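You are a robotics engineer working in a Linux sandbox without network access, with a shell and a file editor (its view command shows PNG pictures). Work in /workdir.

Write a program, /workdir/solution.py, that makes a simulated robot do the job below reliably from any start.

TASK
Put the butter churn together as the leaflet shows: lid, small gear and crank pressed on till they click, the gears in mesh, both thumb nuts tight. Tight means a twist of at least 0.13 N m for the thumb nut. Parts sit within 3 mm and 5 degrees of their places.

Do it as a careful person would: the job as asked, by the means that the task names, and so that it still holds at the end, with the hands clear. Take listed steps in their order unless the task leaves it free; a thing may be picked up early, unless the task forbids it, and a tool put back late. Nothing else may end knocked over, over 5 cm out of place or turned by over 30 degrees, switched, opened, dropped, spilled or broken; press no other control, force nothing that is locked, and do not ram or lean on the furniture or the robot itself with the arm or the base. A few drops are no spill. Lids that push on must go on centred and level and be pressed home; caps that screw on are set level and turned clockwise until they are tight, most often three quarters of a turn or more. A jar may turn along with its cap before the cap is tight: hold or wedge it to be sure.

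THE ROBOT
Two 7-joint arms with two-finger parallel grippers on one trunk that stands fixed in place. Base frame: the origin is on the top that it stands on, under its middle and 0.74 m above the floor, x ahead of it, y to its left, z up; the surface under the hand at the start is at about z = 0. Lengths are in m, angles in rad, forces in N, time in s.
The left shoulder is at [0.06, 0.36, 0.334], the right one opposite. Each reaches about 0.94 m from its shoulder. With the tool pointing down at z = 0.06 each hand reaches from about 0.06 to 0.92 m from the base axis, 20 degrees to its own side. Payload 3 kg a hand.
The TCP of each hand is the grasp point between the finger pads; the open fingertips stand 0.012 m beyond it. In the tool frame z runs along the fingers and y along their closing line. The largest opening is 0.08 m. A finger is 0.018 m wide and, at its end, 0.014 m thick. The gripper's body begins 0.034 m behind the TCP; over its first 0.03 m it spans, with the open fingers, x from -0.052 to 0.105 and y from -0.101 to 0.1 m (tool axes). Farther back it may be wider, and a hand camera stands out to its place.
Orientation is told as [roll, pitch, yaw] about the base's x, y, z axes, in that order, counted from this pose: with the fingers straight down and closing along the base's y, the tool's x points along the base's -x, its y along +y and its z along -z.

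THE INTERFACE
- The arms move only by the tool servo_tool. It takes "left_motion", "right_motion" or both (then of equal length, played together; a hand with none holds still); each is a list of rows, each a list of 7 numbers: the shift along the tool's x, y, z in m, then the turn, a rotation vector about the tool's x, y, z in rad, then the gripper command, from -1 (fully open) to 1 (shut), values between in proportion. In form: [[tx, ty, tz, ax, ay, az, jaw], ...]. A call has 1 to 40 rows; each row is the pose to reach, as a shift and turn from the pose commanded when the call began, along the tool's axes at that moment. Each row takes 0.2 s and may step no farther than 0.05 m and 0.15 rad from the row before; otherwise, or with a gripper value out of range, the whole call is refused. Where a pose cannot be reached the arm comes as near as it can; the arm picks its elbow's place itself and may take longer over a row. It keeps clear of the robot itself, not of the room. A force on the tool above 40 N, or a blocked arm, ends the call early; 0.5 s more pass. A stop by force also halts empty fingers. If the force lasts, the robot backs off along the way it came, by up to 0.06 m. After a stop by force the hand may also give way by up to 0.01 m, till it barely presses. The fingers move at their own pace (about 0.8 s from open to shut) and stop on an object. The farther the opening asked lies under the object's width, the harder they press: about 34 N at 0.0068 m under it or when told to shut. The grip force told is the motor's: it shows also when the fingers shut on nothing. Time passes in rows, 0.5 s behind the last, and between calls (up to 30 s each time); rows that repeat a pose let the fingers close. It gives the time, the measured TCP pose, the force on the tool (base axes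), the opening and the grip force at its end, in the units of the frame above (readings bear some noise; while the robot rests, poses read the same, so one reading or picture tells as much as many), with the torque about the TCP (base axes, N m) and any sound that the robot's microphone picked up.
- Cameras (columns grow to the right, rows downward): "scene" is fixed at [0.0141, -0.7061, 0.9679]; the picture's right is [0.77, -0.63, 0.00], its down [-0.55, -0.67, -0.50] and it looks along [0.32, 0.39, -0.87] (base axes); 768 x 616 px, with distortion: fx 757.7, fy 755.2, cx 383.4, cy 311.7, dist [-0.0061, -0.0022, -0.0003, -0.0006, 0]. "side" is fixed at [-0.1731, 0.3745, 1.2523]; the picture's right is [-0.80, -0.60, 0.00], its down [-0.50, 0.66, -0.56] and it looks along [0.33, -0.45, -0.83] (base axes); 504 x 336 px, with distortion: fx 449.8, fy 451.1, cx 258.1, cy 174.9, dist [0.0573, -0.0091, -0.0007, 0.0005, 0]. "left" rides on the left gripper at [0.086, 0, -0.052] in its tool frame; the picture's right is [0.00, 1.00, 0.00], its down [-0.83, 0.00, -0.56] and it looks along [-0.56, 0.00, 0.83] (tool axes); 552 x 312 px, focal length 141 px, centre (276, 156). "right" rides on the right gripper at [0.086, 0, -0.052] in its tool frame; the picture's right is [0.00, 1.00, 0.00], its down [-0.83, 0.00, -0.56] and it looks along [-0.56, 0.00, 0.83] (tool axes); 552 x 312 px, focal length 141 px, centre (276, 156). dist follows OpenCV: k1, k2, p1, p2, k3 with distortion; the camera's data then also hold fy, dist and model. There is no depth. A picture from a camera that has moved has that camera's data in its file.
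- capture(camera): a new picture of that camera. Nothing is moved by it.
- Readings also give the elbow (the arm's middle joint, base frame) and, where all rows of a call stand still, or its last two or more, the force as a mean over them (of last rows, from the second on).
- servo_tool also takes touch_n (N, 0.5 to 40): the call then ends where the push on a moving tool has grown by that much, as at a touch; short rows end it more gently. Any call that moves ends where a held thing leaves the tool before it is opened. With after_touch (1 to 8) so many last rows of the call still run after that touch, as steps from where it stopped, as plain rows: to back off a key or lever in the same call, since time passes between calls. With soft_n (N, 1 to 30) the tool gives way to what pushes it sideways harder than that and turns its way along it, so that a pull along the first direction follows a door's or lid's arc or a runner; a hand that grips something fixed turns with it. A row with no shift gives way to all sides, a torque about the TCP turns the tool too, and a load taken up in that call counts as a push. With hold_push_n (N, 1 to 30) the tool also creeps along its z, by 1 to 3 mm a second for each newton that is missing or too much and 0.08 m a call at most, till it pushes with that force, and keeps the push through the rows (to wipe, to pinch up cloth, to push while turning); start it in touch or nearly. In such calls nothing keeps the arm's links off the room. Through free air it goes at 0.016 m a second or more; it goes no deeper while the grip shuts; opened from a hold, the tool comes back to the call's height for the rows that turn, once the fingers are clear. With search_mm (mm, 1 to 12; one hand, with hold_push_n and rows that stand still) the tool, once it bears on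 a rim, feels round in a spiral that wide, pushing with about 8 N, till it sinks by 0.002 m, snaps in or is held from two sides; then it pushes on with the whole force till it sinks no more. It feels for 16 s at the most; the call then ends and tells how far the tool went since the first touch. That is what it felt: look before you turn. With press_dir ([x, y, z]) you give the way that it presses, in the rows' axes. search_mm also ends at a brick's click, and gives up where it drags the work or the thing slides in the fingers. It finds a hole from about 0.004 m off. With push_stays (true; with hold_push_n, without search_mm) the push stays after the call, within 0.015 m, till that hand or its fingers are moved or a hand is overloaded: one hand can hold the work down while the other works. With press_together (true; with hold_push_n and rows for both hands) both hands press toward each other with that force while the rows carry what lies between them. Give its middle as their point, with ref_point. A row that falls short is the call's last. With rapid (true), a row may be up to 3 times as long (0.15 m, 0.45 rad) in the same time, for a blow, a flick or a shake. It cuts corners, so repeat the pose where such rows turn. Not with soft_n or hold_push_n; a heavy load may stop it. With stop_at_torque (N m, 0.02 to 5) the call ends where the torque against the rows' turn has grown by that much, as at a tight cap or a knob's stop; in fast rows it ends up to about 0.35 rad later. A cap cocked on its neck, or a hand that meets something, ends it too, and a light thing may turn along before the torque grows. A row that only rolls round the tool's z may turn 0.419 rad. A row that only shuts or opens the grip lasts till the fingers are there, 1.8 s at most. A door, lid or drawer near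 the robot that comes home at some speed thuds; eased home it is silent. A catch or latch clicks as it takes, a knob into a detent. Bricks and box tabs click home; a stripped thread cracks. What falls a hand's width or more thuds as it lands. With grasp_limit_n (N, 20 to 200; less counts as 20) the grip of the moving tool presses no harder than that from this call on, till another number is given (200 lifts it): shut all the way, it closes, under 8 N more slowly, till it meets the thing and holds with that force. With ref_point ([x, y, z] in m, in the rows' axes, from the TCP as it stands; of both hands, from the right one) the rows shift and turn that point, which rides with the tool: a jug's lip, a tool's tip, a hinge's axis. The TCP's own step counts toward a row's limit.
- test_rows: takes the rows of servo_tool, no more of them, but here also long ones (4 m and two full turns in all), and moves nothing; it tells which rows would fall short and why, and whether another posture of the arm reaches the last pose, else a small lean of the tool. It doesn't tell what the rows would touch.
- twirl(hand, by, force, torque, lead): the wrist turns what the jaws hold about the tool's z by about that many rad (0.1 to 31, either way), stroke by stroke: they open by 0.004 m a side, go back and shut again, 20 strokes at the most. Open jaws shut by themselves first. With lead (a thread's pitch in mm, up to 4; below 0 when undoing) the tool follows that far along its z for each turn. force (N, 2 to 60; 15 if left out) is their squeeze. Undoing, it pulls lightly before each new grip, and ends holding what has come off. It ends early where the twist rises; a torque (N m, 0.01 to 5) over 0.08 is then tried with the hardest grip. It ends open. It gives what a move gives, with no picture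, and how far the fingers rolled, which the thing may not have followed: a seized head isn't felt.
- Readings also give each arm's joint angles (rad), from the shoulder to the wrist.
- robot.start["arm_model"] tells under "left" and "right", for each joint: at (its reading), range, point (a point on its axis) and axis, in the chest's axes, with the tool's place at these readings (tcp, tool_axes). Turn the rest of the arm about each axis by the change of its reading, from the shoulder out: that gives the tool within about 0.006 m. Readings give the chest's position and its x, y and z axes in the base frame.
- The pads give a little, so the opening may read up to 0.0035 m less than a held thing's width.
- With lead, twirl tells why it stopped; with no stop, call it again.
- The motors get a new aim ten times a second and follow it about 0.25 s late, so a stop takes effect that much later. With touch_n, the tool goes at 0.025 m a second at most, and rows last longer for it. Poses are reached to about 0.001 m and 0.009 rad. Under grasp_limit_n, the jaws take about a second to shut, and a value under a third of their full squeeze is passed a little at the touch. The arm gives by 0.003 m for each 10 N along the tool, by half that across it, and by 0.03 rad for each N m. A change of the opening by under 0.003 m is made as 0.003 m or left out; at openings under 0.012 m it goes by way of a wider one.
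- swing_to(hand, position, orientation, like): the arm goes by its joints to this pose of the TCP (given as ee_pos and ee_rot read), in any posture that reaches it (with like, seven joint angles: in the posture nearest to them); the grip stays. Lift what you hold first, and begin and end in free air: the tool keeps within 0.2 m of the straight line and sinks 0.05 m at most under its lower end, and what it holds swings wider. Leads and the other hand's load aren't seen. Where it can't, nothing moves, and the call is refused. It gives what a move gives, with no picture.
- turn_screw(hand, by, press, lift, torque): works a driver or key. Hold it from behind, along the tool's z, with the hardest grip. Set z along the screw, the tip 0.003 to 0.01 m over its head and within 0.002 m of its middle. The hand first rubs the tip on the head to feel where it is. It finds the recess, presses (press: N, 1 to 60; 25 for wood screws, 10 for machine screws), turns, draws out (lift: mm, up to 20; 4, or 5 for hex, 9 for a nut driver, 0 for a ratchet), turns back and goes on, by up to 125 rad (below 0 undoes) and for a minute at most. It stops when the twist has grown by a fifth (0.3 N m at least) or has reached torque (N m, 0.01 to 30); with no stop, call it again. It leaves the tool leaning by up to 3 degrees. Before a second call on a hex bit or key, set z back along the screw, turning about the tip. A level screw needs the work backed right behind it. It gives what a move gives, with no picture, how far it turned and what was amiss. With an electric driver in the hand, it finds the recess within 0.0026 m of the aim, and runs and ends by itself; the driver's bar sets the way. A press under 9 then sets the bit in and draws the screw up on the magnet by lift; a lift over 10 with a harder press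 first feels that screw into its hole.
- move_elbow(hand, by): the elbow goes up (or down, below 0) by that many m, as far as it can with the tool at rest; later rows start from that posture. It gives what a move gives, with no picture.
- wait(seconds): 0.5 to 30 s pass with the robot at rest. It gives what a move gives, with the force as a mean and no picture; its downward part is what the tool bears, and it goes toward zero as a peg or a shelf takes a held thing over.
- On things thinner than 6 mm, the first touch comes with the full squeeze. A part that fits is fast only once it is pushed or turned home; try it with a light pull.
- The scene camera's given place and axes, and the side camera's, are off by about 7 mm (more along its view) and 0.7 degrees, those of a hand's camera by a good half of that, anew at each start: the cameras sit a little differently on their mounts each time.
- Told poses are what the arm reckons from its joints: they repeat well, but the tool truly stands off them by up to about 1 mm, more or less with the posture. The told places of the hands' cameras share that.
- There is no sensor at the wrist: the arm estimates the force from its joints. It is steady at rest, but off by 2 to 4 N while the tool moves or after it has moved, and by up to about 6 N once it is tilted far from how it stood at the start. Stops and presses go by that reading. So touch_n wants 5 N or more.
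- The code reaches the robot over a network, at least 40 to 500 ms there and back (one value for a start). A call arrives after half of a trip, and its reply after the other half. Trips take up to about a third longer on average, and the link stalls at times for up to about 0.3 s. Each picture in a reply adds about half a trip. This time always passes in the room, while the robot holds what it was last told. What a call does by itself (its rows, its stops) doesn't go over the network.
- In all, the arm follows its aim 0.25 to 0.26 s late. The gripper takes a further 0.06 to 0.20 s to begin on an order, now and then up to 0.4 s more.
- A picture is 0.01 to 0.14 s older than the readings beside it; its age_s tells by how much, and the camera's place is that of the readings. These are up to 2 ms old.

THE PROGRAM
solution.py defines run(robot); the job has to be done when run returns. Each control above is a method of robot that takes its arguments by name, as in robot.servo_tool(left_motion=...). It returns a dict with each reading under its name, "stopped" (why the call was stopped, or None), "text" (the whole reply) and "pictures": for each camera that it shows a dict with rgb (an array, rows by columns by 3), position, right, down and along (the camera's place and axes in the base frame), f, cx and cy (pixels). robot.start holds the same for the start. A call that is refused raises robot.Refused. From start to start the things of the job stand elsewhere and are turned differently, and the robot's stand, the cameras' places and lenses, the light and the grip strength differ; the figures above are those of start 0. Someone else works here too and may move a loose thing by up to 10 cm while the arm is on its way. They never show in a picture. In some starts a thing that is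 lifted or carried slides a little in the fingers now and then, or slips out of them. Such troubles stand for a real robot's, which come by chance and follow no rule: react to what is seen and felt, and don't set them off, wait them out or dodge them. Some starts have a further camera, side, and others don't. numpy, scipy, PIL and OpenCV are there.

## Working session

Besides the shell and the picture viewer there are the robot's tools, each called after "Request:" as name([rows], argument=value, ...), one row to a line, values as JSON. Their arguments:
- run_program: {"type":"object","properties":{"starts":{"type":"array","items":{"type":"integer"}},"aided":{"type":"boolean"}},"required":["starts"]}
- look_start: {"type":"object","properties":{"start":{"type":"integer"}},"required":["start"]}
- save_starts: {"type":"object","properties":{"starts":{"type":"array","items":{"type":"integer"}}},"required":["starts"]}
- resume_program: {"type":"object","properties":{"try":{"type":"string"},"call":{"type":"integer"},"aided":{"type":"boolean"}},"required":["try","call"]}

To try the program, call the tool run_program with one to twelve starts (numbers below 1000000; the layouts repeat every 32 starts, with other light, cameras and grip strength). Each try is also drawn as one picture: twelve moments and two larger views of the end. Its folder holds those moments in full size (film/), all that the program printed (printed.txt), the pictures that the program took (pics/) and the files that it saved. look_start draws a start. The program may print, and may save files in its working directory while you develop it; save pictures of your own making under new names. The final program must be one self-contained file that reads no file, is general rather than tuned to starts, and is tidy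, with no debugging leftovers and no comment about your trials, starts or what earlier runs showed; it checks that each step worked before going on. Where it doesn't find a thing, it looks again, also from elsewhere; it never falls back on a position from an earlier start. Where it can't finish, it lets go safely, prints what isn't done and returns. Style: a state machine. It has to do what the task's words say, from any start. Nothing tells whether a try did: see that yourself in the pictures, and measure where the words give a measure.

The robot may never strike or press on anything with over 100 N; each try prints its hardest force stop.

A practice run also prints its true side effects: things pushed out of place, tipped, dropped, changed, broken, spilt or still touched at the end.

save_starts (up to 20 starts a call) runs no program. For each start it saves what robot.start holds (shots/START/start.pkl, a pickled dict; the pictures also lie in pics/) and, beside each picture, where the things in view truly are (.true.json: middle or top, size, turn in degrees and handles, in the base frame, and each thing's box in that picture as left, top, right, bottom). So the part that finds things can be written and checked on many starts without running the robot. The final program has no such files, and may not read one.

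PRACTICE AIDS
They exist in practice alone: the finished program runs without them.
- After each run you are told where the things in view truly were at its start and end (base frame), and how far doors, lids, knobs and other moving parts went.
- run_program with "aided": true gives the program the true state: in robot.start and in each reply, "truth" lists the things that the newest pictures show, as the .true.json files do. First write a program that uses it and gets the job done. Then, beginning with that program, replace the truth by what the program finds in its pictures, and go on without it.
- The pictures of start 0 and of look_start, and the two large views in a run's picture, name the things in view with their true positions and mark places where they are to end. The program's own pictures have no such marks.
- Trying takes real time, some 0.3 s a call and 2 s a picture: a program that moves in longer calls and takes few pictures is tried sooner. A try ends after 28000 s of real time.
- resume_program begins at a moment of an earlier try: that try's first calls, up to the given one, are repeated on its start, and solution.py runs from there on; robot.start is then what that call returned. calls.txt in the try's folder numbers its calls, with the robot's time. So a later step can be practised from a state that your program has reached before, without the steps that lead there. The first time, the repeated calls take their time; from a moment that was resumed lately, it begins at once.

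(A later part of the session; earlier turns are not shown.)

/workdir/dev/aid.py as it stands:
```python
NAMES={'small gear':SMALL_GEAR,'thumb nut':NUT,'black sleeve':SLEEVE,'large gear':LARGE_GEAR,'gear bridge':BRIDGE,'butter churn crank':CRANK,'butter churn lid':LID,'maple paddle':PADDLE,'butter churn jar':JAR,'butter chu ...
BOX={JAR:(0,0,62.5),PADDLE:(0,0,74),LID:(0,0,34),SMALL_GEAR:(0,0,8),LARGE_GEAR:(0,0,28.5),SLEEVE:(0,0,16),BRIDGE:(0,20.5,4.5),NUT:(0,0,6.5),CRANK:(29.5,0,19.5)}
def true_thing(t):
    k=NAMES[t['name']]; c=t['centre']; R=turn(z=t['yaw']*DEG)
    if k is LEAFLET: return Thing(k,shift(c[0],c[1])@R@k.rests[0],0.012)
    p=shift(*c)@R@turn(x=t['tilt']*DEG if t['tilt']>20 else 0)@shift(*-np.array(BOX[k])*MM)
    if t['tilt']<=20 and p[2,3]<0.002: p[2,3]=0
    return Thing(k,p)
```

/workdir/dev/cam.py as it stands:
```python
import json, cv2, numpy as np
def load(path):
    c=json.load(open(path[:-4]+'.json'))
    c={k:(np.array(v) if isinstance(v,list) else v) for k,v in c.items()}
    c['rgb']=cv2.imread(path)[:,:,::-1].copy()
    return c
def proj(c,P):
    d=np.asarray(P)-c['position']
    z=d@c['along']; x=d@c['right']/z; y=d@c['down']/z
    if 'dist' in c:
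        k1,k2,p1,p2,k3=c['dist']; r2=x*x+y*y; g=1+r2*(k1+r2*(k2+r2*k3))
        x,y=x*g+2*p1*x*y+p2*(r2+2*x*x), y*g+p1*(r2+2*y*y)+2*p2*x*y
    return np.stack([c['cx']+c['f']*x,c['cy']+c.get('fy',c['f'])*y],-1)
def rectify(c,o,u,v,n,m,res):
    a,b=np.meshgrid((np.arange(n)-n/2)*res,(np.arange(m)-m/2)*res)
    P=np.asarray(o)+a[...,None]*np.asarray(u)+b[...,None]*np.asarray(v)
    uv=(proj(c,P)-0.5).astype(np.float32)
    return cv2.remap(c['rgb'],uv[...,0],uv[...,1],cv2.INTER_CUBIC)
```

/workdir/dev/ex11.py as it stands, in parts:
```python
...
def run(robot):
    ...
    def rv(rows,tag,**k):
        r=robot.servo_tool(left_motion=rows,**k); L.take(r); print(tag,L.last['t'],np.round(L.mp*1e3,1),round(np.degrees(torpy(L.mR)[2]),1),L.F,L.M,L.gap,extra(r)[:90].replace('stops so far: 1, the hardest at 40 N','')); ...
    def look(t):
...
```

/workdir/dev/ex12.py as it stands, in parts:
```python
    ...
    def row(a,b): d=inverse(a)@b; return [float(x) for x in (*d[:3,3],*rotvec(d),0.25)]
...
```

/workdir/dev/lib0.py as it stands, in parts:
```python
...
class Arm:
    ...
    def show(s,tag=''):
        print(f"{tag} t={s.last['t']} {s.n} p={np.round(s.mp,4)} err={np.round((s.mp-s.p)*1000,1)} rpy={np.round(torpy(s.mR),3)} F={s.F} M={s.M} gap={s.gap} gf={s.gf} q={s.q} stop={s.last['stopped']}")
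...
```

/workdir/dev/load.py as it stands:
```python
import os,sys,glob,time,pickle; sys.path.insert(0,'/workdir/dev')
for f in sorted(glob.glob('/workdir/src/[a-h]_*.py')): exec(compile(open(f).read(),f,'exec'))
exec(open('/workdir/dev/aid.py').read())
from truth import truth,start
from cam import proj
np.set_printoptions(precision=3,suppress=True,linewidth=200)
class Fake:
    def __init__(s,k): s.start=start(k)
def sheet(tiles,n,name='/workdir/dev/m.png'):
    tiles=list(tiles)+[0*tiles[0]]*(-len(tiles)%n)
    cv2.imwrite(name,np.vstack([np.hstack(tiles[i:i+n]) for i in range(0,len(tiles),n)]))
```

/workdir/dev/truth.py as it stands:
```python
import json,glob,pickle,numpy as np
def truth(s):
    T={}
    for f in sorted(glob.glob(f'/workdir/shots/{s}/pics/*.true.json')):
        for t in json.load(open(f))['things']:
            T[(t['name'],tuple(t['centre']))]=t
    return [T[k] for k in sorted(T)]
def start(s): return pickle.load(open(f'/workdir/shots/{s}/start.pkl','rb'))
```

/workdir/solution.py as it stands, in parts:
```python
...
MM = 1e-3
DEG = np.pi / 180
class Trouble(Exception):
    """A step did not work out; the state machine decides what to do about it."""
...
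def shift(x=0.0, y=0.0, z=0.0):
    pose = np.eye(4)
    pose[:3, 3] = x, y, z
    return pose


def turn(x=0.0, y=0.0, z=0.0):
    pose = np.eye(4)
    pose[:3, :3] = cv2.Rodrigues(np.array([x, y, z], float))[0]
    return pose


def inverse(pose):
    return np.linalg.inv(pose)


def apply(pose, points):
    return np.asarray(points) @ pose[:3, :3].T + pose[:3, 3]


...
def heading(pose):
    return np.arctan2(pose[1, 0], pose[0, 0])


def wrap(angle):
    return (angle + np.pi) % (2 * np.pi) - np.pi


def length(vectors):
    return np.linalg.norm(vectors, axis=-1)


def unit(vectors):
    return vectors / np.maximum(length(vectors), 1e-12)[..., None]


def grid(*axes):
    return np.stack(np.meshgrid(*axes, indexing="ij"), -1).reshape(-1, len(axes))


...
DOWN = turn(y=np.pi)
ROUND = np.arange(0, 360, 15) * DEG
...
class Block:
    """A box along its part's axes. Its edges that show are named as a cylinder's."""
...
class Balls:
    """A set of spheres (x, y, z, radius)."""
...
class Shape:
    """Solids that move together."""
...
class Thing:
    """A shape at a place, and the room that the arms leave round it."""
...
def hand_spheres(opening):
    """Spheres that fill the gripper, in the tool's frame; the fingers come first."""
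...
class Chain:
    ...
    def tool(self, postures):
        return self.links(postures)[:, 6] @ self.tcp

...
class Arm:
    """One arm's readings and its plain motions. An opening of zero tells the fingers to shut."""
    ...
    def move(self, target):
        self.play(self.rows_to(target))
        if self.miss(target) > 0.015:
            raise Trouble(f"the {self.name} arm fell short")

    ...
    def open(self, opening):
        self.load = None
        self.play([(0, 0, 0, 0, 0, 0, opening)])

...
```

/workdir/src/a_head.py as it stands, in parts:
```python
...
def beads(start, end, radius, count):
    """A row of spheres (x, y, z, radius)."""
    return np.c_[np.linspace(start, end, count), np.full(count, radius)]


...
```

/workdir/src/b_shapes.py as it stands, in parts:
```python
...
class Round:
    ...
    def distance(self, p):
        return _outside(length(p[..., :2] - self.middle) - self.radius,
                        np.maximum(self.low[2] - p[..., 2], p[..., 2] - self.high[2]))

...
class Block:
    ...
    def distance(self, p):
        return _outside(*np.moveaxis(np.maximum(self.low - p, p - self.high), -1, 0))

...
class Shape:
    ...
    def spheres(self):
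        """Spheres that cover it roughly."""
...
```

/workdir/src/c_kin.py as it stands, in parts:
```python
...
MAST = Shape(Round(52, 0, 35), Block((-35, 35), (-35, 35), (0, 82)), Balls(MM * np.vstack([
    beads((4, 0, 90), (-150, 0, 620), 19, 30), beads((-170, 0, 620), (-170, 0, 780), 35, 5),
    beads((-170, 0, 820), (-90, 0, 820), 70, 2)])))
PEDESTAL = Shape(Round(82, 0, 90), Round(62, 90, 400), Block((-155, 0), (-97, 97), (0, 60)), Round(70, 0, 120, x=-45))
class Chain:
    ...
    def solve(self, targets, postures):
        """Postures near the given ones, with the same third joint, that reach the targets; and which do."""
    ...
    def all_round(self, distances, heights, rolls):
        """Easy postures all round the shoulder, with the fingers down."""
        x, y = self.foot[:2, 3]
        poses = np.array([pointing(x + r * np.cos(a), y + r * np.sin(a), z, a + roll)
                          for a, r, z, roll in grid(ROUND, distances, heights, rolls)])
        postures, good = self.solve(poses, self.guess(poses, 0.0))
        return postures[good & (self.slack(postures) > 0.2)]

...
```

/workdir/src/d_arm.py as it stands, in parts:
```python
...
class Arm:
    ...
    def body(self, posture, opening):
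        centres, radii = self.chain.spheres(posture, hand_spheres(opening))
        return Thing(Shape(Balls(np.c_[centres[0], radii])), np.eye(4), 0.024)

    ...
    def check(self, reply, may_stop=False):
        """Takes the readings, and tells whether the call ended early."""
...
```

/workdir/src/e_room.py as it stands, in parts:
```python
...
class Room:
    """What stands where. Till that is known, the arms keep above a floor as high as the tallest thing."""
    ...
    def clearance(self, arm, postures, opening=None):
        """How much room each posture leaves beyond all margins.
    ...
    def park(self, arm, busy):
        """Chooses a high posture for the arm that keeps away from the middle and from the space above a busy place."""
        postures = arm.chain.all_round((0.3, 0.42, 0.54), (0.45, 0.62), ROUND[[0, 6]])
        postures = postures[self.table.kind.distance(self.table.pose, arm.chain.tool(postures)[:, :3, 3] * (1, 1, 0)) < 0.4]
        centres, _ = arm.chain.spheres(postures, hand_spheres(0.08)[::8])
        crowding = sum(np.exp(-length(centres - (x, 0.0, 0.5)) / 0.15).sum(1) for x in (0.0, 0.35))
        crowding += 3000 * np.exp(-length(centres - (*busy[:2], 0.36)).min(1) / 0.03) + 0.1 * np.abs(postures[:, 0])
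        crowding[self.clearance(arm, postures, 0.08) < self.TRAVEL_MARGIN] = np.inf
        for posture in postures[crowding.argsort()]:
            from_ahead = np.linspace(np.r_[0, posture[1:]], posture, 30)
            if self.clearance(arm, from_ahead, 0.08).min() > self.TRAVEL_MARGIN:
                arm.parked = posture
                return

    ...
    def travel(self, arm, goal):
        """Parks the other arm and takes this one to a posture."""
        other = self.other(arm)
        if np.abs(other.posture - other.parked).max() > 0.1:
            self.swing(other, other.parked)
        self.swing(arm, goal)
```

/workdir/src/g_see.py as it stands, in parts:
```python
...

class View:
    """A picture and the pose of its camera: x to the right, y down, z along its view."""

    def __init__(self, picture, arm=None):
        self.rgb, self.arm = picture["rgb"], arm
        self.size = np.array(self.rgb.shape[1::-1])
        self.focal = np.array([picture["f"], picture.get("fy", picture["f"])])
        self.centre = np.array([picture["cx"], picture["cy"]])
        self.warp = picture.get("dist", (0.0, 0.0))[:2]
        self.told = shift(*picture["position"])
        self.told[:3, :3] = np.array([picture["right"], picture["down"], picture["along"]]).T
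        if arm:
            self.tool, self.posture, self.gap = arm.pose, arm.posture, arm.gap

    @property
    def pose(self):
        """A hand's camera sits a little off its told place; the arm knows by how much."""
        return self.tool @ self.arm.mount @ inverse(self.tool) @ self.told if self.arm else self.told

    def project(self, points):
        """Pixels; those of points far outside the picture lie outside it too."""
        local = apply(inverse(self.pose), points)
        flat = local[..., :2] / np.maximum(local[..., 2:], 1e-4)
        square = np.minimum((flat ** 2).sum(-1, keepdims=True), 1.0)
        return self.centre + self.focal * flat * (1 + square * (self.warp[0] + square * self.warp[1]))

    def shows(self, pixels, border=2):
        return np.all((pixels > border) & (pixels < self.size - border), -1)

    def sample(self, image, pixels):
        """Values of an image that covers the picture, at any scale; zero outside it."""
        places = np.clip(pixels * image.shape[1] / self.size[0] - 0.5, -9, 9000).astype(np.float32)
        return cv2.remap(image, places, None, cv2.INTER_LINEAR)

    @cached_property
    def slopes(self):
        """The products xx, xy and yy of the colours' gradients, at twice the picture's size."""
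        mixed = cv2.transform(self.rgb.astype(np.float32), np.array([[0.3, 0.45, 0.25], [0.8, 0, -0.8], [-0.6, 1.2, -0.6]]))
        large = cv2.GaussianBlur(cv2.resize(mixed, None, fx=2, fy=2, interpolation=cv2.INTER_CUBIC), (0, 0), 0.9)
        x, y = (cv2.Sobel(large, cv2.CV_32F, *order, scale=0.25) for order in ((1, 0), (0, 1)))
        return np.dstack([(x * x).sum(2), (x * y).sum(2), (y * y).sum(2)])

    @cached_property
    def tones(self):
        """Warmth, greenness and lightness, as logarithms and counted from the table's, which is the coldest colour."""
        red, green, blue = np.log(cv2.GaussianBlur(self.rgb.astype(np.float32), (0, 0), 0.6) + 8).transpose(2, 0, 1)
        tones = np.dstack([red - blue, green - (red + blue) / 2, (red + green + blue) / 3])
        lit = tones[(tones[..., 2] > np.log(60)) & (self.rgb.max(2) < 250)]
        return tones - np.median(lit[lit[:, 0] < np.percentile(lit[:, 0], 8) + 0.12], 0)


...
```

```bash
cd /workdir && export OMP_NUM_THREADS=1 && python - <<'E'
s=open('src/g_see.py').read()
s=s.replace('''    def __init__(self, picture, arm=None):
        self.rgb, self.arm = picture["rgb"], arm
''','''    def __init__(self, picture, room, arm=None):
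        self.rgb, self.arm = picture["rgb"], arm
        self.bodies = room.fixtures + [each.body(each.posture, each.gap) for each in room.arms]
''')
s=s.replace('''            self.tool, self.posture, self.gap = arm.pose, arm.posture, arm.gap
''','''            self.tool, self.gap = arm.pose, arm.gap
            self.bodies += [Thing(arm.load.kind, arm.pose @ arm.hold)] if arm.load else []
''')
s=s.replace('''    @cached_property
    def slopes(self):''','''    def covered(self, things):
        """A small image that is one where the things show, or nearly."""
        pixels = grid(*(np.arange(1.5, side, 3) for side in self.size[::-1]))[:, ::-1]
        rays = unit(np.c_[(pixels - self.centre) / self.focal, np.ones(len(pixels))] @ self.pose[:3, :3].T)
        hit = np.any([np.isfinite(thing.kind.hit(thing.pose, self.pose[:3, 3], rays)) for thing in things], 0)
        return cv2.dilate(hit.reshape(round(self.size[1] / 3), -1).astype(np.float32), np.ones((3, 3)))

    @cached_property
    def free(self):
        """A small image that is one where the robot does not show."""
        return 1 - self.covered(self.bodies)

    def colour(self, name):
        """An image of how well each pixel keeps within that colour's bounds."""
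        low, high = np.array(COLOURS[name], np.float32).T
        within = np.minimum(self.tones - low, high - self.tones) / np.float32(COLOUR_BLUR)
        return np.clip(0.5 + within.min(2), 0, 1)

    @cached_property
    def slopes(self):''')
s=s.replace('''class View:''','''# Bounds on warmth, greenness and lightness.
COLOURS = {"table": [(-1, 0.16), (-0.05, 0.05), (-0.7, 1)]}
COLOUR_BLUR = (0.1, 0.03, 0.2)


class View:''')
s=s.replace("lit = tones[(tones[..., 2] > np.log(60)) & (self.rgb.max(2) < 250)]","""free = cv2.resize(self.free, tuple(self.size)) > 0.9
        lit = tones[free & (tones[..., 2] > np.log(60)) & (self.rgb.max(2) < 250)]""")
open('src/g_see.py','w').write(s)
E
cat > src/h_find.py <<'E'


# ---------------------------------------------------------------- finding things

def cells_of(table, pitch):
    """Points all over the table, as rows and columns."""
    xs, ys = (np.arange(-half, half, pitch) for half in table.kind.bounds.high[:2])
    return apply(table.pose, grid(xs, ys, [0.0])).reshape(len(xs), len(ys), 3)


def find_table(views):
    """The smallest rectangle round the largest patch of the table's colour; its x runs across it, away from the robot."""
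    cells = cells_of(Thing(Shape(Block((-1300, 1300), (-1300, 1300), (0, 0))), np.eye(4)), 0.01)
    votes = 0
    for view in views:
        pixels = view.project(cells)
        steep = length(cells - view.pose[:3, 3]) < 4 * view.pose[2, 3]
        votes += steep * view.sample(view.free, pixels) * (view.sample(view.colour("table"), pixels) - 0.3)
    _, labels, stats, _ = cv2.connectedComponentsWithStats(cv2.morphologyEx(np.uint8(votes > 0.2), cv2.MORPH_OPEN, np.ones((5, 5))))
    if len(stats) < 2:
        raise Trouble("the table was not found")
    middle, sides, angle = cv2.minAreaRect(np.float32(cells[labels == 1 + stats[1:, 4].argmax(), :2]))
    yaw = wrap(2 * (angle + 90 * (sides[0] > sides[1])) * DEG) / 2
    depth, width = np.sort(sides) / 2 / MM
    return Thing(Shape(Block((-depth, depth), (-width, width), (-30, 0))), shift(*middle) @ turn(z=yaw))


class Eyes:
    """Takes the pictures and keeps the room's picture of things up to date."""

    def __init__(self, robot, room):
        self.robot, self.room = robot, room
        arms = {arm.name: arm for arm in room.arms}
        self.first = [View(picture, room, arms.get(name)) for name, picture in robot.start["pictures"].items()]
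        self.views = []

    def look(self, arm):
        return View(self.robot.capture(camera=arm.name)["pictures"][arm.name], self.room, arm)

    def tour(self, arm, enough):
        """Takes the arm's camera from one best next place to another, while there is enough left to see."""
        room = self.room
        cells = cells_of(room.table, 0.025).reshape(1, -1, 3)
        wanted = np.min([length(cells[0] - each.chain.foot[:3, 3]) for each in room.arms], 0) < 0.85

        def worth(view, points, free):
            return view.sample(free, view.project(points)) * np.clip(0.2 / ((points - view.pose[:3, 3]) ** 2).sum(-1) - 0.3, 0, 1)

        postures = arm.chain.all_round((0.34, 0.48, 0.62), [0.32], ROUND[::4])
        postures = postures[room.clearance(arm, postures, 0.08) > 0.02]
        model = next(view for view in self.first if view.arm is arm)
        gains = 1 - np.exp(-worth(model, np.array([apply(model.tool @ inverse(pose), cells[0]) for pose in arm.chain.tool(postures)]),
                                  1 - model.covered([Thing(Shape(Balls(hand_spheres(0.08))), model.tool)])))
        while True:
            seen = sum(worth(view, cells, view.free * (1 - view.covered(room.things + room.fixtures)))[0] for view in self.views)
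            news = gains @ (wanted * np.exp(-1.5 * seen)) * 0.025 ** 2
            if not len(news) or news.max() < enough:
                return
            best = np.argmax(news / (4 + np.abs(postures - arm.posture).max(1)))
            gains[best] = 0
            room.travel(arm, postures[best])
            self.views.append(self.look(arm))
            room.table = find_table(self.first + self.views)
E
cat > dev/logger.py <<'E'


# ---- development only
import pickle as _pk, time as _tm, traceback as _tb
class _Log:
    def __init__(s, robot):
        s.r = robot; s.start = robot.start; s.Refused = robot.Refused; s.n = 0; s.t = 0; s.truth = robot.start.get("truth")
        s.f = open("log.pkl", "wb"); s.put("start", {}, robot.start)
    def put(s, name, kw, r):
        r = dict(r); s.t = r.get("t", s.t); s.truth = r.get("truth") or s.truth
        r["pictures"] = {k: {**p, "rgb": cv2.imencode(".png", p["rgb"])[1]} for k, p in r.get("pictures", {}).items()}
        _pk.dump((s.n, name, kw, r), s.f); s.f.flush()
    def note(s, *what):
        _pk.dump((s.n, "note", {}, what), s.f); s.f.flush()
    def __getattr__(s, name):
        def call(**kw):
            r = getattr(s.r, name)(**kw); s.n += 1; s.put(name, kw, r); return r
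        return call
_run = run
def run(robot):
    global LOG
    LOG = _Log(robot); t0 = _tm.time(); c0 = _tm.process_time()
    try: _run(LOG)
    except Exception: print(_tb.format_exc()[-900:])
    print(f"[calls {LOG.n} sim {LOG.t:.0f} real {_tm.time()-t0:.0f} cpu {_tm.process_time()-c0:.0f}]")
E
cat > dev/sv1.py <<'E'


def run(robot):
    arms = [Arm(robot, n) for n in ("left", "right")]
    room = Room(arms); eyes = Eyes(robot, room)
    room.table = find_table(eyes.first)
    for a in arms:
        if a.pose[2, 3] < 0.33: a.move(shift(z=0.34 - a.pose[2, 3]) @ a.pose)
        a.parked = a.posture
    for a in arms[::-1]: room.park(a, room.table.pose[:3, 3])
    for a in arms[::-1]:
        eyes.tour(a, 0.02); print(a.name, len(eyes.views), end=" ")
E
cat > dev/runlog.py <<'E'
def readlog(path):
    out=[]
    with open(path+'/log.pkl','rb') as f:
        while True:
            try: e=pickle.load(f)
            except Exception: return out
            if e[1]!='note':
                for p in e[3].get('pictures',{}).values(): p['rgb']=cv2.imdecode(p['rgb'],1)
            out.append(e)
class Replay:
    """Views of a logged run, with the truth."""
    def __init__(s,path,limit=None):
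        s.log=readlog(path); s.start=s.log[0][3]; s.arms=[Arm(s,n) for n in ('left','right')]; s.room=Room(s.arms); s.eyes=Eyes(s,s.room); s.views=[]; s.T={}
        s.see(s.start)
        for n,name,kw,r in s.log[1:]:
            if name=='note': continue
            if name=='capture':
                a=s.arms[kw['camera']=='right']; v=View(r['pictures'][a.name],s.room,a); v.n=n; v.truth=r.get('truth'); s.views.append(v)
                if limit and len(s.views)>=limit: break
                if not limit: s.see(r)
            elif 'left_ee_pos' in r:
                for a in s.arms: a.note(r)
    def see(s,r):
        for t in r.get('truth') or []: s.T[(t['name'],tuple(t['centre']))]=t
E
cat >> dev/load.py <<'E'
exec(open('/workdir/dev/runlog.py').read())
E
cat src/[a-h]_*.py dev/sv1.py dev/logger.py > solution.py
cat > dev/t8.py <<'E'
exec(open('/workdir/dev/load.py').read())
T=pickle.load(open('dev/tables.pkl','rb'))
class Sim(Fake):
    pass
for s in map(int,sys.argv[1:]):
    t0=time.time(); rb=Fake(s); arms=[Arm(rb,n) for n in ('left','right')]; room=Room(arms); eyes=Eyes(rb,room); t=find_table(eyes.first); room.table=t
    print(s,np.r_[t.pose[:2,3],heading(t.pose),t.kind.bounds.high[:2]]-T[s],round(time.time()-t0,1))
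E
python dev/t8.py $(seq 0 31) | awk '{printf "%s | ", $0} NR%2==0{print ""}'
```

```text
0 [ 0.005 -0.01   0.    -0.025 -0.   ] 1.1 | 1 [ 0.     0.     0.    -0.007  0.   ] 0.8 | 
2 [0. 0. 0. 0. 0.] 0.9 | 3 [-0.003  0.002  0.    -0.007 -0.004] 0.8 | 
4 [ 0.003  0.001 -0.004 -0.006 -0.001] 0.8 | 5 [-0.005  0.     0.    -0.005  0.   ] 1.0 | 
6 [-0.035 -0.015  0.     0.025  0.015] 0.6 | 7 [ 0.045 -0.05   0.    -0.004 -0.074] 0.6 | 
8 [0. 0. 0. 0. 0.] 0.7 | 9 [0. 0. 0. 0. 0.] 0.6 | 
10 [ 0.02  0.    0.   -0.02  0.  ] 0.6 | 11 [-0.001  0.004 -0.019 -0.012 -0.003] 0.7 | 
12 [ 0.     0.005  0.     0.    -0.005] 0.6 | 13 [ 0.03  -0.026 -0.    -0.003 -0.042] 0.6 | 
14 [-0.    -0.005  0.    -0.    -0.005] 0.7 | 15 [-0.01  0.    0.   -0.01  0.  ] 0.6 | 
16 [-0. -0.  0. -0. -0.] 0.6 | 17 [ 0.006  0.004 -0.021 -0.026  0.002] 0.6 | 
18 [ 0.002 -0.009  0.011 -0.005 -0.01 ] 0.7 | 19 [ 0.005  0.     0.    -0.005  0.   ] 0.6 | 
20 [ 0.005 -0.005  0.     0.    -0.007] 0.6 | 21 [ 0.037 -0.047  0.    -0.007 -0.06 ] 0.7 | 
22 [-0.003 -0.002  0.    -0.004  0.   ] 0.6 | 23 [-0.     0.005 -0.    -0.    -0.005] 0.6 | 
24 [-0.001  0.002 -0.01  -0.012 -0.002] 0.6 | 25 [-0.005  0.     0.    -0.005  0.   ] 0.7 | 
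26 [ 0.001 -0.    -0.002 -0.002 -0.   ] 0.6 | 27 [-0.005 -0.01   0.02  -0.007 -0.003] 0.6 | 
28 [ 0.    -0.    -0.001 -0.001 -0.   ] 0.6 | 29 [ 0.002 -0.002  0.    -0.007 -0.004] 0.6 | 
30 [ 0.03  -0.035 -0.001 -0.004 -0.046] 0.5 | 31 [-0.     0.005  0.    -0.    -0.005] 0.6 | 
```

Request:
run_program(starts=[33,39,44,38], aided=true)

```text
start 33: the program ran to its end; ended at 58 s after 35 calls; force stops 0; side effects: none; picture: runs/018_start33/film.png
truly, at the start (base frame, m): butter churn jar middle [0.179, -0.23, 0.063], turned 160.0 degrees; maple paddle middle [0.19, 0.132, 0.074], turned -134.0 degrees; large gear middle [0.216, 0.001, 0.029], turned 47.0 degrees; gear bridge middle [0.375, -0.295, 0.005], turned -34.0 degrees; black sleeve middle [0.043, 0.106, 0.016], turned -65.0 degrees; black sleeve middle [-0.051, 0.097, 0.016], turned 121.0 degrees; butter churn lid middle [0.473, -0.127, 0.034], turned -38.0 degrees; small gear middle [0.286, -0.094, 0.008], turned -163.0 degrees; thumb nut middle [0.542, -0.406, 0.007], turned 75.0 degrees; thumb nut middle [0.225, -0.405, 0.007], turned -78.0 degrees; butter churn crank middle [0.539, -0.267, 0.012], turned 158.0 degrees; butter churn leaflet middle [0.518, 0.101, 0.133], turned -47.0 degrees
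truly, at the end (base frame, m): butter churn jar middle [0.179, -0.23, 0.063], turned 160.0 degrees; maple paddle middle [0.19, 0.132, 0.074], turned -134.0 degrees; large gear middle [0.216, 0.001, 0.029], turned 47.0 degrees; gear bridge middle [0.375, -0.295, 0.005], turned -34.0 degrees; black sleeve middle [0.043, 0.106, 0.016], turned -65.0 degrees; black sleeve middle [-0.051, 0.097, 0.016], turned 121.0 degrees; butter churn lid middle [0.473, -0.127, 0.034], turned -38.0 degrees; small gear middle [0.286, -0.094, 0.008], turned -163.0 degrees; thumb nut middle [0.542, -0.406, 0.007], turned 75.0 degrees; thumb nut middle [0.225, -0.405, 0.007], turned -78.0 degrees; butter churn crank middle [0.539, -0.267, 0.012], turned 158.0 degrees; butter churn leaflet middle [0.518, 0.101, 0.133], turned -47.0 degrees
solution.py", line 688, in travel
    self.swing(arm, goal)
    ~~~~~~~~~~^^^^^^^^^^^
  File "solution.py", line 681, in swing
    arm.swing(posture)
    ~~~~~~~~~^^^^^^^^^
  File "solution.py", line 535, in swing
    self.check(self.robot.swing_to(hand=self.name, position=pose[:3, 3].tolist(),
               ~~~~~~~~~~~~~~~~~~~^^^^^^^^^^^^^^^^^^^^^^^^^^^^^^^^^^^^^^^^^^^^^^^
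                                   orientation=angles.tolist(), like=goal.tolist()))
                                   ^^^^^^^^^^^^^^^^^^^^^^^^^^^^^^^^^^^^^^^^^^^^^^^^
  File "solution.py", line 1116, in call
    r = getattr(s.r, name)(**kw); s.n += 1; s.put(name, kw, r); return r
           ~~~~~~~~~~~~^^
Refused: it found no way there; nothing moved

[calls 34 sim 56 real 95 cpu 13]

start 39: the program ran to its end; ended at 11 s after 9 calls; force stops 0; side effects: none; picture: runs/018_start39/film.png
truly, at the start (base frame, m): butter churn jar middle [0.261, -0.306, 0.063], turned 150.0 degrees; maple paddle middle [0.286, -0.081, 0.074], turned -132.0 degrees; large gear middle [0.145, -0.239, 0.029], turned -115.0 degrees; gear bridge middle [0.463, -0.36, 0.005], turned -51.0 degrees; black sleeve middle [0.151, 0.017, 0.016], turned -144.0 degrees; black sleeve middle [0.182, -0.016, 0.016], turned 170.0 degrees; butter churn lid middle [0.427, -0.158, 0.034], turned 46.0 degrees; small gear middle [0.314, 0.14, 0.008], turned -90.0 degrees; thumb nut middle [0.313, -0.43, 0.007], turned 47.0 degrees; thumb nut middle [0.383, -0.448, 0.007], turned 92.0 degrees; butter churn crank middle [0.665, -0.377, 0.012], turned 87.0 degrees; butter churn leaflet middle [0.561, -0.01, 0.133], turned -44.0 degrees
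truly, at the end (base frame, m): butter churn jar middle [0.261, -0.306, 0.063], turned 150.0 degrees; maple paddle middle [0.286, -0.081, 0.074], turned -132.0 degrees; large gear middle [0.145, -0.239, 0.029], turned -115.0 degrees; gear bridge middle [0.463, -0.36, 0.005], turned -51.0 degrees; black sleeve middle [0.151, 0.017, 0.016], turned -144.0 degrees; black sleeve middle [0.182, -0.016, 0.016], turned 170.0 degrees; butter churn lid middle [0.427, -0.158, 0.034], turned 46.0 degrees; small gear middle [0.314, 0.14, 0.008], turned -90.0 degrees; thumb nut middle [0.313, -0.43, 0.007], turned 47.0 degrees; thumb nut middle [0.383, -0.448, 0.007], turned 92.0 degrees; butter churn crank middle [0.665, -0.377, 0.012], turned 87.0 degrees; butter churn leaflet middle [0.561, -0.01, 0.133], turned -44.0 degrees
solution.py", line 688, in travel
    self.swing(arm, goal)
    ~~~~~~~~~~^^^^^^^^^^^
  File "solution.py", line 681, in swing
    arm.swing(posture)
    ~~~~~~~~~^^^^^^^^^
  File "solution.py", line 535, in swing
    self.check(self.robot.swing_to(hand=self.name, position=pose[:3, 3].tolist(),
               ~~~~~~~~~~~~~~~~~~~^^^^^^^^^^^^^^^^^^^^^^^^^^^^^^^^^^^^^^^^^^^^^^^
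                                   orientation=angles.tolist(), like=goal.tolist()))
                                   ^^^^^^^^^^^^^^^^^^^^^^^^^^^^^^^^^^^^^^^^^^^^^^^^
  File "solution.py", line 1116, in call
    r = getattr(s.r, name)(**kw); s.n += 1; s.put(name, kw, r); return r
           ~~~~~~~~~~~~^^
Refused: it found no way there; nothing moved

[calls 8 sim 10 real 17 cpu 3]

start 44: the program ran to its end; ended at 129 s after 75 calls; force stops 0; side effects: none; picture: runs/018_start44/film.png
truly, at the start (base frame, m): butter churn jar middle [0.397, 0.007, 0.063], turned -100.0 degrees; maple paddle middle [0.389, 0.42, 0.074], turned 13.0 degrees; large gear middle [0.416, 0.169, 0.029], turned 64.0 degrees; gear bridge middle [0.309, -0.171, 0.005], turned -86.0 degrees; black sleeve middle [0.494, -0.011, 0.016], turned -102.0 degrees; black sleeve middle [0.219, 0.093, 0.016], turned 57.0 degrees; butter churn lid middle [0.432, -0.157, 0.034], turned 96.0 degrees; small gear middle [0.279, 0.026, 0.008], turned 156.0 degrees; thumb nut middle [0.298, -0.286, 0.007], turned -154.0 degrees; thumb nut middle [0.397, -0.332, 0.007], turned 60.0 degrees; butter churn crank middle [0.162, -0.063, 0.012], turned 157.0 degrees; butter churn leaflet middle [0.629, 0.085, 0.133], turned -89.0 degrees
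truly, at the end (base frame, m): butter churn jar middle [0.397, 0.007, 0.063], turned -100.0 degrees; maple paddle middle [0.389, 0.42, 0.074], turned 13.0 degrees; large gear middle [0.416, 0.169, 0.029], turned 64.0 degrees; gear bridge middle [0.309, -0.171, 0.005], turned -86.0 degrees; black sleeve middle [0.494, -0.011, 0.016], turned -102.0 degrees; black sleeve middle [0.219, 0.093, 0.016], turned 57.0 degrees; butter churn lid middle [0.432, -0.157, 0.034], turned 96.0 degrees; small gear middle [0.279, 0.026, 0.008], turned 156.0 degrees; thumb nut middle [0.298, -0.286, 0.007], turned -154.0 degrees; thumb nut middle [0.397, -0.332, 0.007], turned 60.0 degrees; butter churn crank middle [0.162, -0.063, 0.012], turned 157.0 degrees
solution.py", line 688, in travel
    self.swing(arm, goal)
    ~~~~~~~~~~^^^^^^^^^^^
  File "solution.py", line 681, in swing
    arm.swing(posture)
    ~~~~~~~~~^^^^^^^^^
  File "solution.py", line 535, in swing
    self.check(self.robot.swing_to(hand=self.name, position=pose[:3, 3].tolist(),
               ~~~~~~~~~~~~~~~~~~~^^^^^^^^^^^^^^^^^^^^^^^^^^^^^^^^^^^^^^^^^^^^^^^
                                   orientation=angles.tolist(), like=goal.tolist()))
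                                   ^^^^^^^^^^^^^^^^^^^^^^^^^^^^^^^^^^^^^^^^^^^^^^^^
  File "solution.py", line 1116, in call
    r = getattr(s.r, name)(**kw); s.n += 1; s.put(name, kw, r); return r
           ~~~~~~~~~~~~^^
Refused: it found no way there; nothing moved

[calls 74 sim 126 real 204 cpu 37]

start 38: the program ran to its end; ended at 266 s after 165 calls; force stops 0; side effects: none; picture: runs/018_start38/film.png
truly, at the start (base frame, m): butter churn jar middle [0.178, -0.098, 0.063], turned -36.0 degrees; maple paddle middle [0.426, 0.084, 0.074], turned 94.0 degrees; large gear middle [0.451, -0.06, 0.029], turned 93.0 degrees; gear bridge middle [0.195, -0.265, 0.005], turned -65.0 degrees; black sleeve middle [0.469, 0.34, 0.016], turned 43.0 degrees; black sleeve middle [0.152, 0.188, 0.016], turned 152.0 degrees; butter churn lid middle [0.404, -0.244, 0.034], turned 127.0 degrees; small gear middle [0.516, 0.254, 0.008], turned 149.0 degrees; thumb nut middle [0.273, -0.379, 0.007], turned 134.0 degrees; thumb nut middle [0.291, -0.47, 0.007], turned 121.0 degrees; butter churn crank middle [0.485, -0.433, 0.012], turned 143.0 degrees; butter churn leaflet middle [0.648, -0.047, 0.133], turned -90.0 degrees
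truly, at the end (base frame, m): butter churn jar middle [0.178, -0.098, 0.063], turned -36.0 degrees; maple paddle middle [0.426, 0.084, 0.074], turned 94.0 degrees; large gear middle [0.451, -0.06, 0.029], turned 93.0 degrees; gear bridge middle [0.195, -0.265, 0.005], turned -65.0 degrees; black sleeve middle [0.469, 0.34, 0.016], turned 43.0 degrees; black sleeve middle [0.152, 0.188, 0.016], turned 152.0 degrees; butter churn lid middle [0.404, -0.244, 0.034], turned 127.0 degrees; small gear middle [0.516, 0.254, 0.008], turned 149.0 degrees; thumb nut middle [0.273, -0.379, 0.007], turned 134.0 degrees; thumb nut middle [0.291, -0.47, 0.007], turned 121.0 degrees; butter churn crank middle [0.485, -0.433, 0.012], turned 143.0 degrees
right 37 solution.py", line 688, in travel
    self.swing(arm, goal)
    ~~~~~~~~~~^^^^^^^^^^^
  File "solution.py", line 681, in swing
    arm.swing(posture)
    ~~~~~~~~~^^^^^^^^^
  File "solution.py", line 535, in swing
    self.check(self.robot.swing_to(hand=self.name, position=pose[:3, 3].tolist(),
               ~~~~~~~~~~~~~~~~~~~^^^^^^^^^^^^^^^^^^^^^^^^^^^^^^^^^^^^^^^^^^^^^^^
                                   orientation=angles.tolist(), like=goal.tolist()))
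                                   ^^^^^^^^^^^^^^^^^^^^^^^^^^^^^^^^^^^^^^^^^^^^^^^^
  File "solution.py", line 1116, in call
    r = getattr(s.r, name)(**kw); s.n += 1; s.put(name, kw, r); return r
           ~~~~~~~~~~~~^^
Refused: it found no way there; nothing moved

[calls 164 sim 266 real 421 cpu 79]
```

```bash
cd /workdir && export OMP_NUM_THREADS=1 && cat >> dev/runlog.py <<'E'
class End(BaseException): pass
class Tape:
    """A robot that answers from a log."""
    class Refused(Exception): pass
    def __init__(s,path): s.log=[e for e in readlog(path) if e[1]!='note']; s.start=s.log[0][3]; s.k=0
    def __getattr__(s,name):
        def call(**kw):
            s.k+=1
            if s.k>=len(s.log) or s.log[s.k][1]!=name: s.last=(name,kw); raise End
            return s.log[s.k][3]
        return call
E
cat > dev/t9.py <<'E'
exec(open('/workdir/dev/load.py').read()); exec(open('dev/sv1.py').read())
for s in (33,39,44,38):
    rb=Tape(f'runs/018_start{s}')
    try: run(rb)
    except End: pass
    r=[e[3] for e in rb.log if 'left_ee_pos' in e[3]][-1]; kw=rb.last[1]; n=kw['hand']; a=Arm(rb,n); a.note(r)
    print(s,n,a.posture,np.array(kw['like']),a.pose[:3,3],np.array(kw['position']),'other',r[('left' if n=='right' else 'right')+'_ee_pos'])
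    P=a.chain.tool(np.linspace(a.posture,kw['like'],20))[:,:3,3]; print('   dev',length(P-np.linspace(P[0],P[-1],20)).max(),'sink',min(P[0,2],P[-1,2])-P[:,2].min())
E
python dev/t9.py
```

```text
33 right [ 1.309 -0.651 -0.002  2.712  0.002  1.079 -2.101] [ 1.803 -1.111  0.062  2.436 -0.241  1.252 -2.476] [ 0.148 -0.032  0.32 ] [ 0.01  -0.073  0.6  ] other [0.4813, -0.0581, 0.3553]
   dev 0.03521875629073267 sink 0.0
39 right [ 1.55  -0.648  0.021  2.71   0.012  1.079 -1.058] [ 0.906 -0.683  0.011  2.528  0.006  1.297 -2.1  ] [ 0.06 -0.02  0.32] [ 0.269 -0.086  0.4  ] other [0.4834, -0.0326, 0.3397]
   dev 0.02032288618962406 sink 0.0
44 right [ 1.321 -0.651 -0.009  2.714 -0.009  1.079 -3.133] [ 2.06  -1.176  0.069  2.416  0.176  1.058 -3.247] [ 0.147 -0.032  0.32 ] [-0.122 -0.131  0.662] other [0.528, 0.6297, 0.6197]
   dev 0.07250086850368642 sink 0.0
right 37 38 left [ 1.466 -0.187  0.101  2.314  0.019  1.012 -0.017] [1.833 0.226 0.    1.804 0.    1.111 1.047] [ 0.06  -0.12   0.319] [-0.101 -0.239  0.32 ] other [0.3298, -0.8278, 0.6199]
   dev 0.013047251544007474 sink 0.0
```

```bash
cd /workdir && export OMP_NUM_THREADS=1 && cat > dev/t9.py <<'E'
exec(open('/workdir/dev/load.py').read()); exec(open('dev/sv1.py').read())
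def room_of(a,o,like):
    c,r=a.chain.spheres(np.linspace(a.posture,like,20),hand_spheres(0.08)); out=[]
    for name,th,lo in (('mast',Thing(MAST,np.eye(4)),0),('other',o.body(o.posture,.08),0),('oped',Thing(PEDESTAL,o.chain.foot),0),('own',Thing(PEDESTAL,a.chain.foot),13)):
        d=th.kind.distance(th.pose,c[:,lo:].reshape(-1,3)).reshape(20,-1)-r[lo:]; k,j=np.unravel_index(d.argmin(),d.shape); out.append((round(d.min()*1e3),name,int(k),int(j+lo),(c[k,j+lo]*1e3).round().tolist()))
    return min(out)
ok=[]
for s in (33,39,44,38):
    rb=Tape(f'runs/018_start{s}')
    try: run(rb)
    except End: pass
    A={n:Arm(rb,n) for n in ('left','right')}
    for e in rb.log[1:]+[(0,'swing_to',rb.last[1],None)]:
        if e[1]=='swing_to':
            n=e[2]['hand']; w=room_of(A[n],A['left' if n=='right' else 'right'],e[2]['like'])
            if e[3] is None: print(s,'refused',w)
            else: ok.append(w+(round(np.abs(np.array(e[3][n+'_joint angles'])-e[2]['like']).max(),2),))
        if e[3] and 'left_ee_pos' in e[3]:
            for a in A.values(): a.note(e[3])
for w in sorted(ok)[:14]: print(w)
print(np.percentile([w[-1] for w in ok],[50,90,99,100]))
E
python dev/t9.py
```

```text
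33 refused (55, 'mast', 15, 34, [-56.0, -23.0, 588.0])
39 refused (48, 'other', 17, 79, [341.0, -88.0, 456.0])
44 refused (21, 'mast', 9, 48, [-83.0, -31.0, 529.0])
right 37 38 refused (39, 'mast', 19, 12, [-29.0, 29.0, 621.0])
(18, 'mast', 9, 76, [-128.0, -62.0, 486.0], np.float64(0.02))
(19, 'mast', 10, 87, [-127.0, -91.0, 659.0], np.float64(0.02))
(20, 'mast', 3, 87, [-102.0, -76.0, 611.0], np.float64(0.01))
(20, 'mast', 11, 70, [-55.0, -41.0, 474.0], np.float64(0.02))
(21, 'mast', 5, 87, [-255.0, -58.0, 615.0], np.float64(0.01))
(25, 'mast', 9, 47, [-23.0, 5.0, 373.0], np.float64(0.05))
(25, 'mast', 10, 47, [-22.0, 5.0, 373.0], np.float64(0.02))
(25, 'mast', 12, 79, [-119.0, -65.0, 545.0], np.float64(0.03))
(26, 'mast', 13, 87, [13.0, -90.0, 779.0], np.float64(0.0))
(29, 'mast', 0, 76, [-125.0, -65.0, 402.0], np.float64(0.02))
(34, 'mast', 13, 79, [-29.0, -37.0, 434.0], np.float64(0.01))
(35, 'mast', 15, 16, [-15.0, 2.0, 533.0], np.float64(0.06))
(35, 'other', 13, 76, [316.0, -99.0, 416.0], np.float64(0.0))
(37, 'mast', 0, 16, [-16.0, 32.0, 526.0], np.float64(0.03))
[0.03 0.12 0.24 0.24]
```

```bash
cd /workdir && export OMP_NUM_THREADS=1 && python - <<'E'
s=open('src/h_find.py').read()
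s=s.replace('''        wanted = np.min([length(cells[0] - each.chain.foot[:3, 3]) for each in room.arms], 0) < 0.85
''','''        wanted = (length(cells[0] - arm.chain.foot[:3, 3]) < 0.85) & (cells[0, :, 1] * np.sign(arm.chain.foot[1, 3]) > -0.1)
''')
s=s.replace("postures = postures[room.clearance(arm, postures, 0.08) > 0.02]","postures = postures[(arm.chain.tool(postures)[:, 0, 3] > 0.15) & (room.clearance(arm, postures, 0.08) > 0.03)]")
s=s.replace("np.exp(-1.5 * seen)","np.exp(-seen)")
s=s.replace("            gains[best] = 0\n","            gains[length(postures - postures[best]) < 0.8] = 0\n")
open('src/h_find.py','w').write(s)
s=open('src/e_room.py').read()
s=s.replace('''        for posture in postures[crowding.argsort()]:
            from_ahead = np.linspace(np.r_[0, posture[1:]], posture, 30)
            if self.clearance(arm, from_ahead, 0.08).min() > self.TRAVEL_MARGIN:
''','''        x, y = (self.table.pose - arm.chain.foot)[:2, 3]
        for posture in postures[crowding.argsort()]:
            way = np.linspace(np.r_[arm.chain.sense * np.arctan2(y, x), posture[1:]], posture, 30)
            if self.clearance(arm, way, 0.08).min() > self.TRAVEL_MARGIN:
''')
open('src/e_room.py','w').write(s)
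s=open('src/c_kin.py').read()
s=s.replace("beads((-170, 0, 820), (-90, 0, 820), 70, 2)","beads((-130, 0, 670), (-110, 0, 820), 80, 3)").replace("beads((-170, 0, 620), (-170, 0, 780), 35, 5),\n    ","")
open('src/c_kin.py','w').write(s)
s=open('src/d_arm.py').read()
a=s.index("            self.check(self.robot.swing_to")
s=s[:a]+'''            try:
                self.check(self.robot.swing_to(hand=self.name, position=pose[:3, 3].tolist(),
                                               orientation=angles.tolist(), like=goal.tolist()))
            except self.robot.Refused:
                self.follow(self.chain.tool(np.linspace(self.posture, goal, 4)[1:]))

    def follow(self, poses):
        for pose in poses:
            self.move(pose)
'''
open('src/d_arm.py','w').write(s)
E
grep -n "MAST =" -A3 src/c_kin.py
cat >> dev/runlog.py <<'E'
class Ghost:
    """A robot that moves at once and always shows its first pictures."""
    class Refused(Exception): pass
    def __init__(s,k):
        s.start=start(k); s.r=dict(s.start); s.r['stopped']=None; s.A={n:Arm(s,n) for n in ('left','right')}; s.time=0; s.shots=[]
    def put(s,n,q):
        T=s.A[n].chain.tool(q)[0]; s.time+=0.7+np.abs(q-s.r[n+'_joint angles']).max()/0.7; s.r=dict(s.r)
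        s.r[n+'_joint angles']=list(q); s.r[n+'_ee_pos']=T[:3,3]; s.r[n+'_ee_rot']=Rotation.from_matrix((T@DOWN)[:3,:3]).as_euler('xyz'); return s.r
    def swing_to(s,hand,like,**k): return s.put(hand,np.array(like))
    def servo_tool(s,**k):
        n='left' if 'left_motion' in k else 'right'; row=k[n+'_motion'][-1]; q=np.array(s.r[n+'_joint angles']); c=s.A[n].chain
        return s.put(n,c.solve((c.tool(q)[0]@shift(*row[:3])@turn(*row[3:6]))[None],q)[0][0])
    def capture(s,camera):
        a=s.A[camera]; p=dict(s.start['pictures'][camera]); M=a.chain.tool(s.r[camera+'_joint angles'])[0]@inverse(a.pose)
        p['position']=apply(M,p['position'])
        for k in ('right','down','along'): p[k]=M[:3,:3]@p[k]
        s.shots.append((camera[0],(M@a.pose)[:2,3].round(2).tolist(),round(heading(M@a.pose@DOWN)/DEG)))
        return {'pictures':{camera:p}}
E
cat > dev/t10.py <<'E'
exec(open('/workdir/dev/load.py').read()); exec(open('dev/sv1.py').read().replace('0.02','0.04'))
ft=find_table
for s in map(int,sys.argv[1:]):
    rb=Ghost(s); find_table=lambda views:ft(views[:len(rb.start['pictures'])]); t0=time.time(); run(rb); print(s,round(rb.time),round(time.time()-t0),rb.shots)
E
python dev/t10.py 1 6 7 12
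```

```text
18:MAST = Shape(Round(52, 0, 35), Block((-35, 35), (-35, 35), (0, 82)), Balls(MM * np.vstack([
19-    beads((4, 0, 90), (-150, 0, 620), 19, 30), beads((-130, 0, 670), (-110, 0, 820), 80, 3)])))
20-PEDESTAL = Shape(Round(82, 0, 90), Round(62, 90, 400), Block((-155, 0), (-97, 97), (0, 60)), Round(70, 0, 120, x=-45))
21-
right 7 left 11 1 33 6 [('r', [0.4, -0.36], 0), ('r', [0.39, -0.27], 75), ('r', [0.52, -0.48], 45), ('r', [0.23, -0.07], 180), ('r', [0.23, -0.07], -120), ('r', [0.68, -0.36], 180), ('r', [0.3, -0.6], 75), ('l', [0.35, 0.19], 30), ('l', [0.23, 0.07], -120), ('l', [0.23, 0.07], 180), ('l', [0.23, 0.07], 120)]
right 8 left 11 6 39 6 [('r', [0.4, -0.36], 0), ('r', [0.39, -0.45], 45), ('r', [0.23, -0.65], 60), ('r', [0.39, -0.27], 135), ('r', [0.23, -0.07], -120), ('r', [0.48, -0.12], -150), ('r', [0.23, -0.65], 120), ('r', [0.23, -0.07], 120), ('l', [0.4, 0.36], 60), ('l', [0.4, 0.36], -60), ('l', [0.39, 0.45], -105)]
right 6 Traceback (most recent call last):
  File "/workdir/dev/t10.py", line 4, in <module>
    rb=Ghost(s); find_table=lambda views:ft(views[:len(rb.start['pictures'])]); t0=time.time(); run(rb); print(s,round(rb.time),round(time.time()-t0),rb.shots)
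                                                                                                ~~~^^^^
  File "<string>", line 12, in run
  File "/workdir/src/h_find.py", line 52, in tour
    gains = 1 - np.exp(-worth(model, np.array([apply(model.tool @ inverse(pose), cells[0]) for pose in arm.chain.tool(postures)]),
                        ~~~~~^^^^^^^^^^^^^^^^^^^^^^^^^^^^^^^^^^^^^^^^^^^^^^^^^^^^^^^^^^^^^^^^^^^^^^^^^^^^^^^^^^^^^^^^^^^^^^^^^^^^^
                              1 - model.covered([Thing(Shape(Balls(hand_spheres(0.08))), model.tool)])))
                              ^^^^^^^^^^^^^^^^^^^^^^^^^^^^^^^^^^^^^^^^^^^^^^^^^^^^^^^^^^^^^^^^^^^^^^^^^
  File "/workdir/src/h_find.py", line 47, in worth
    return view.sample(free, view.project(points)) * np.clip(0.2 / ((points - view.pose[:3, 3]) ** 2).sum(-1) - 0.3, 0, 1)
                             ~~~~~~~~~~~~^^^^^^^^
  File "/workdir/src/g_see.py", line 33, in project
    local = apply(inverse(self.pose), points)
  File "/workdir/src/a_head.py", line 44, in apply
    return np.asarray(points) @ pose[:3, :3].T + pose[:3, 3]
           ~~~~~~~~~~~~~~~~~~~^~~~~~~~~~~~~~~~
ValueError: matmul: Input operand 1 has a mismatch in its core dimension 0, with gufunc signature (n?,k),(k,m?)->(n?,m?) (size 3 is different from 0)
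```

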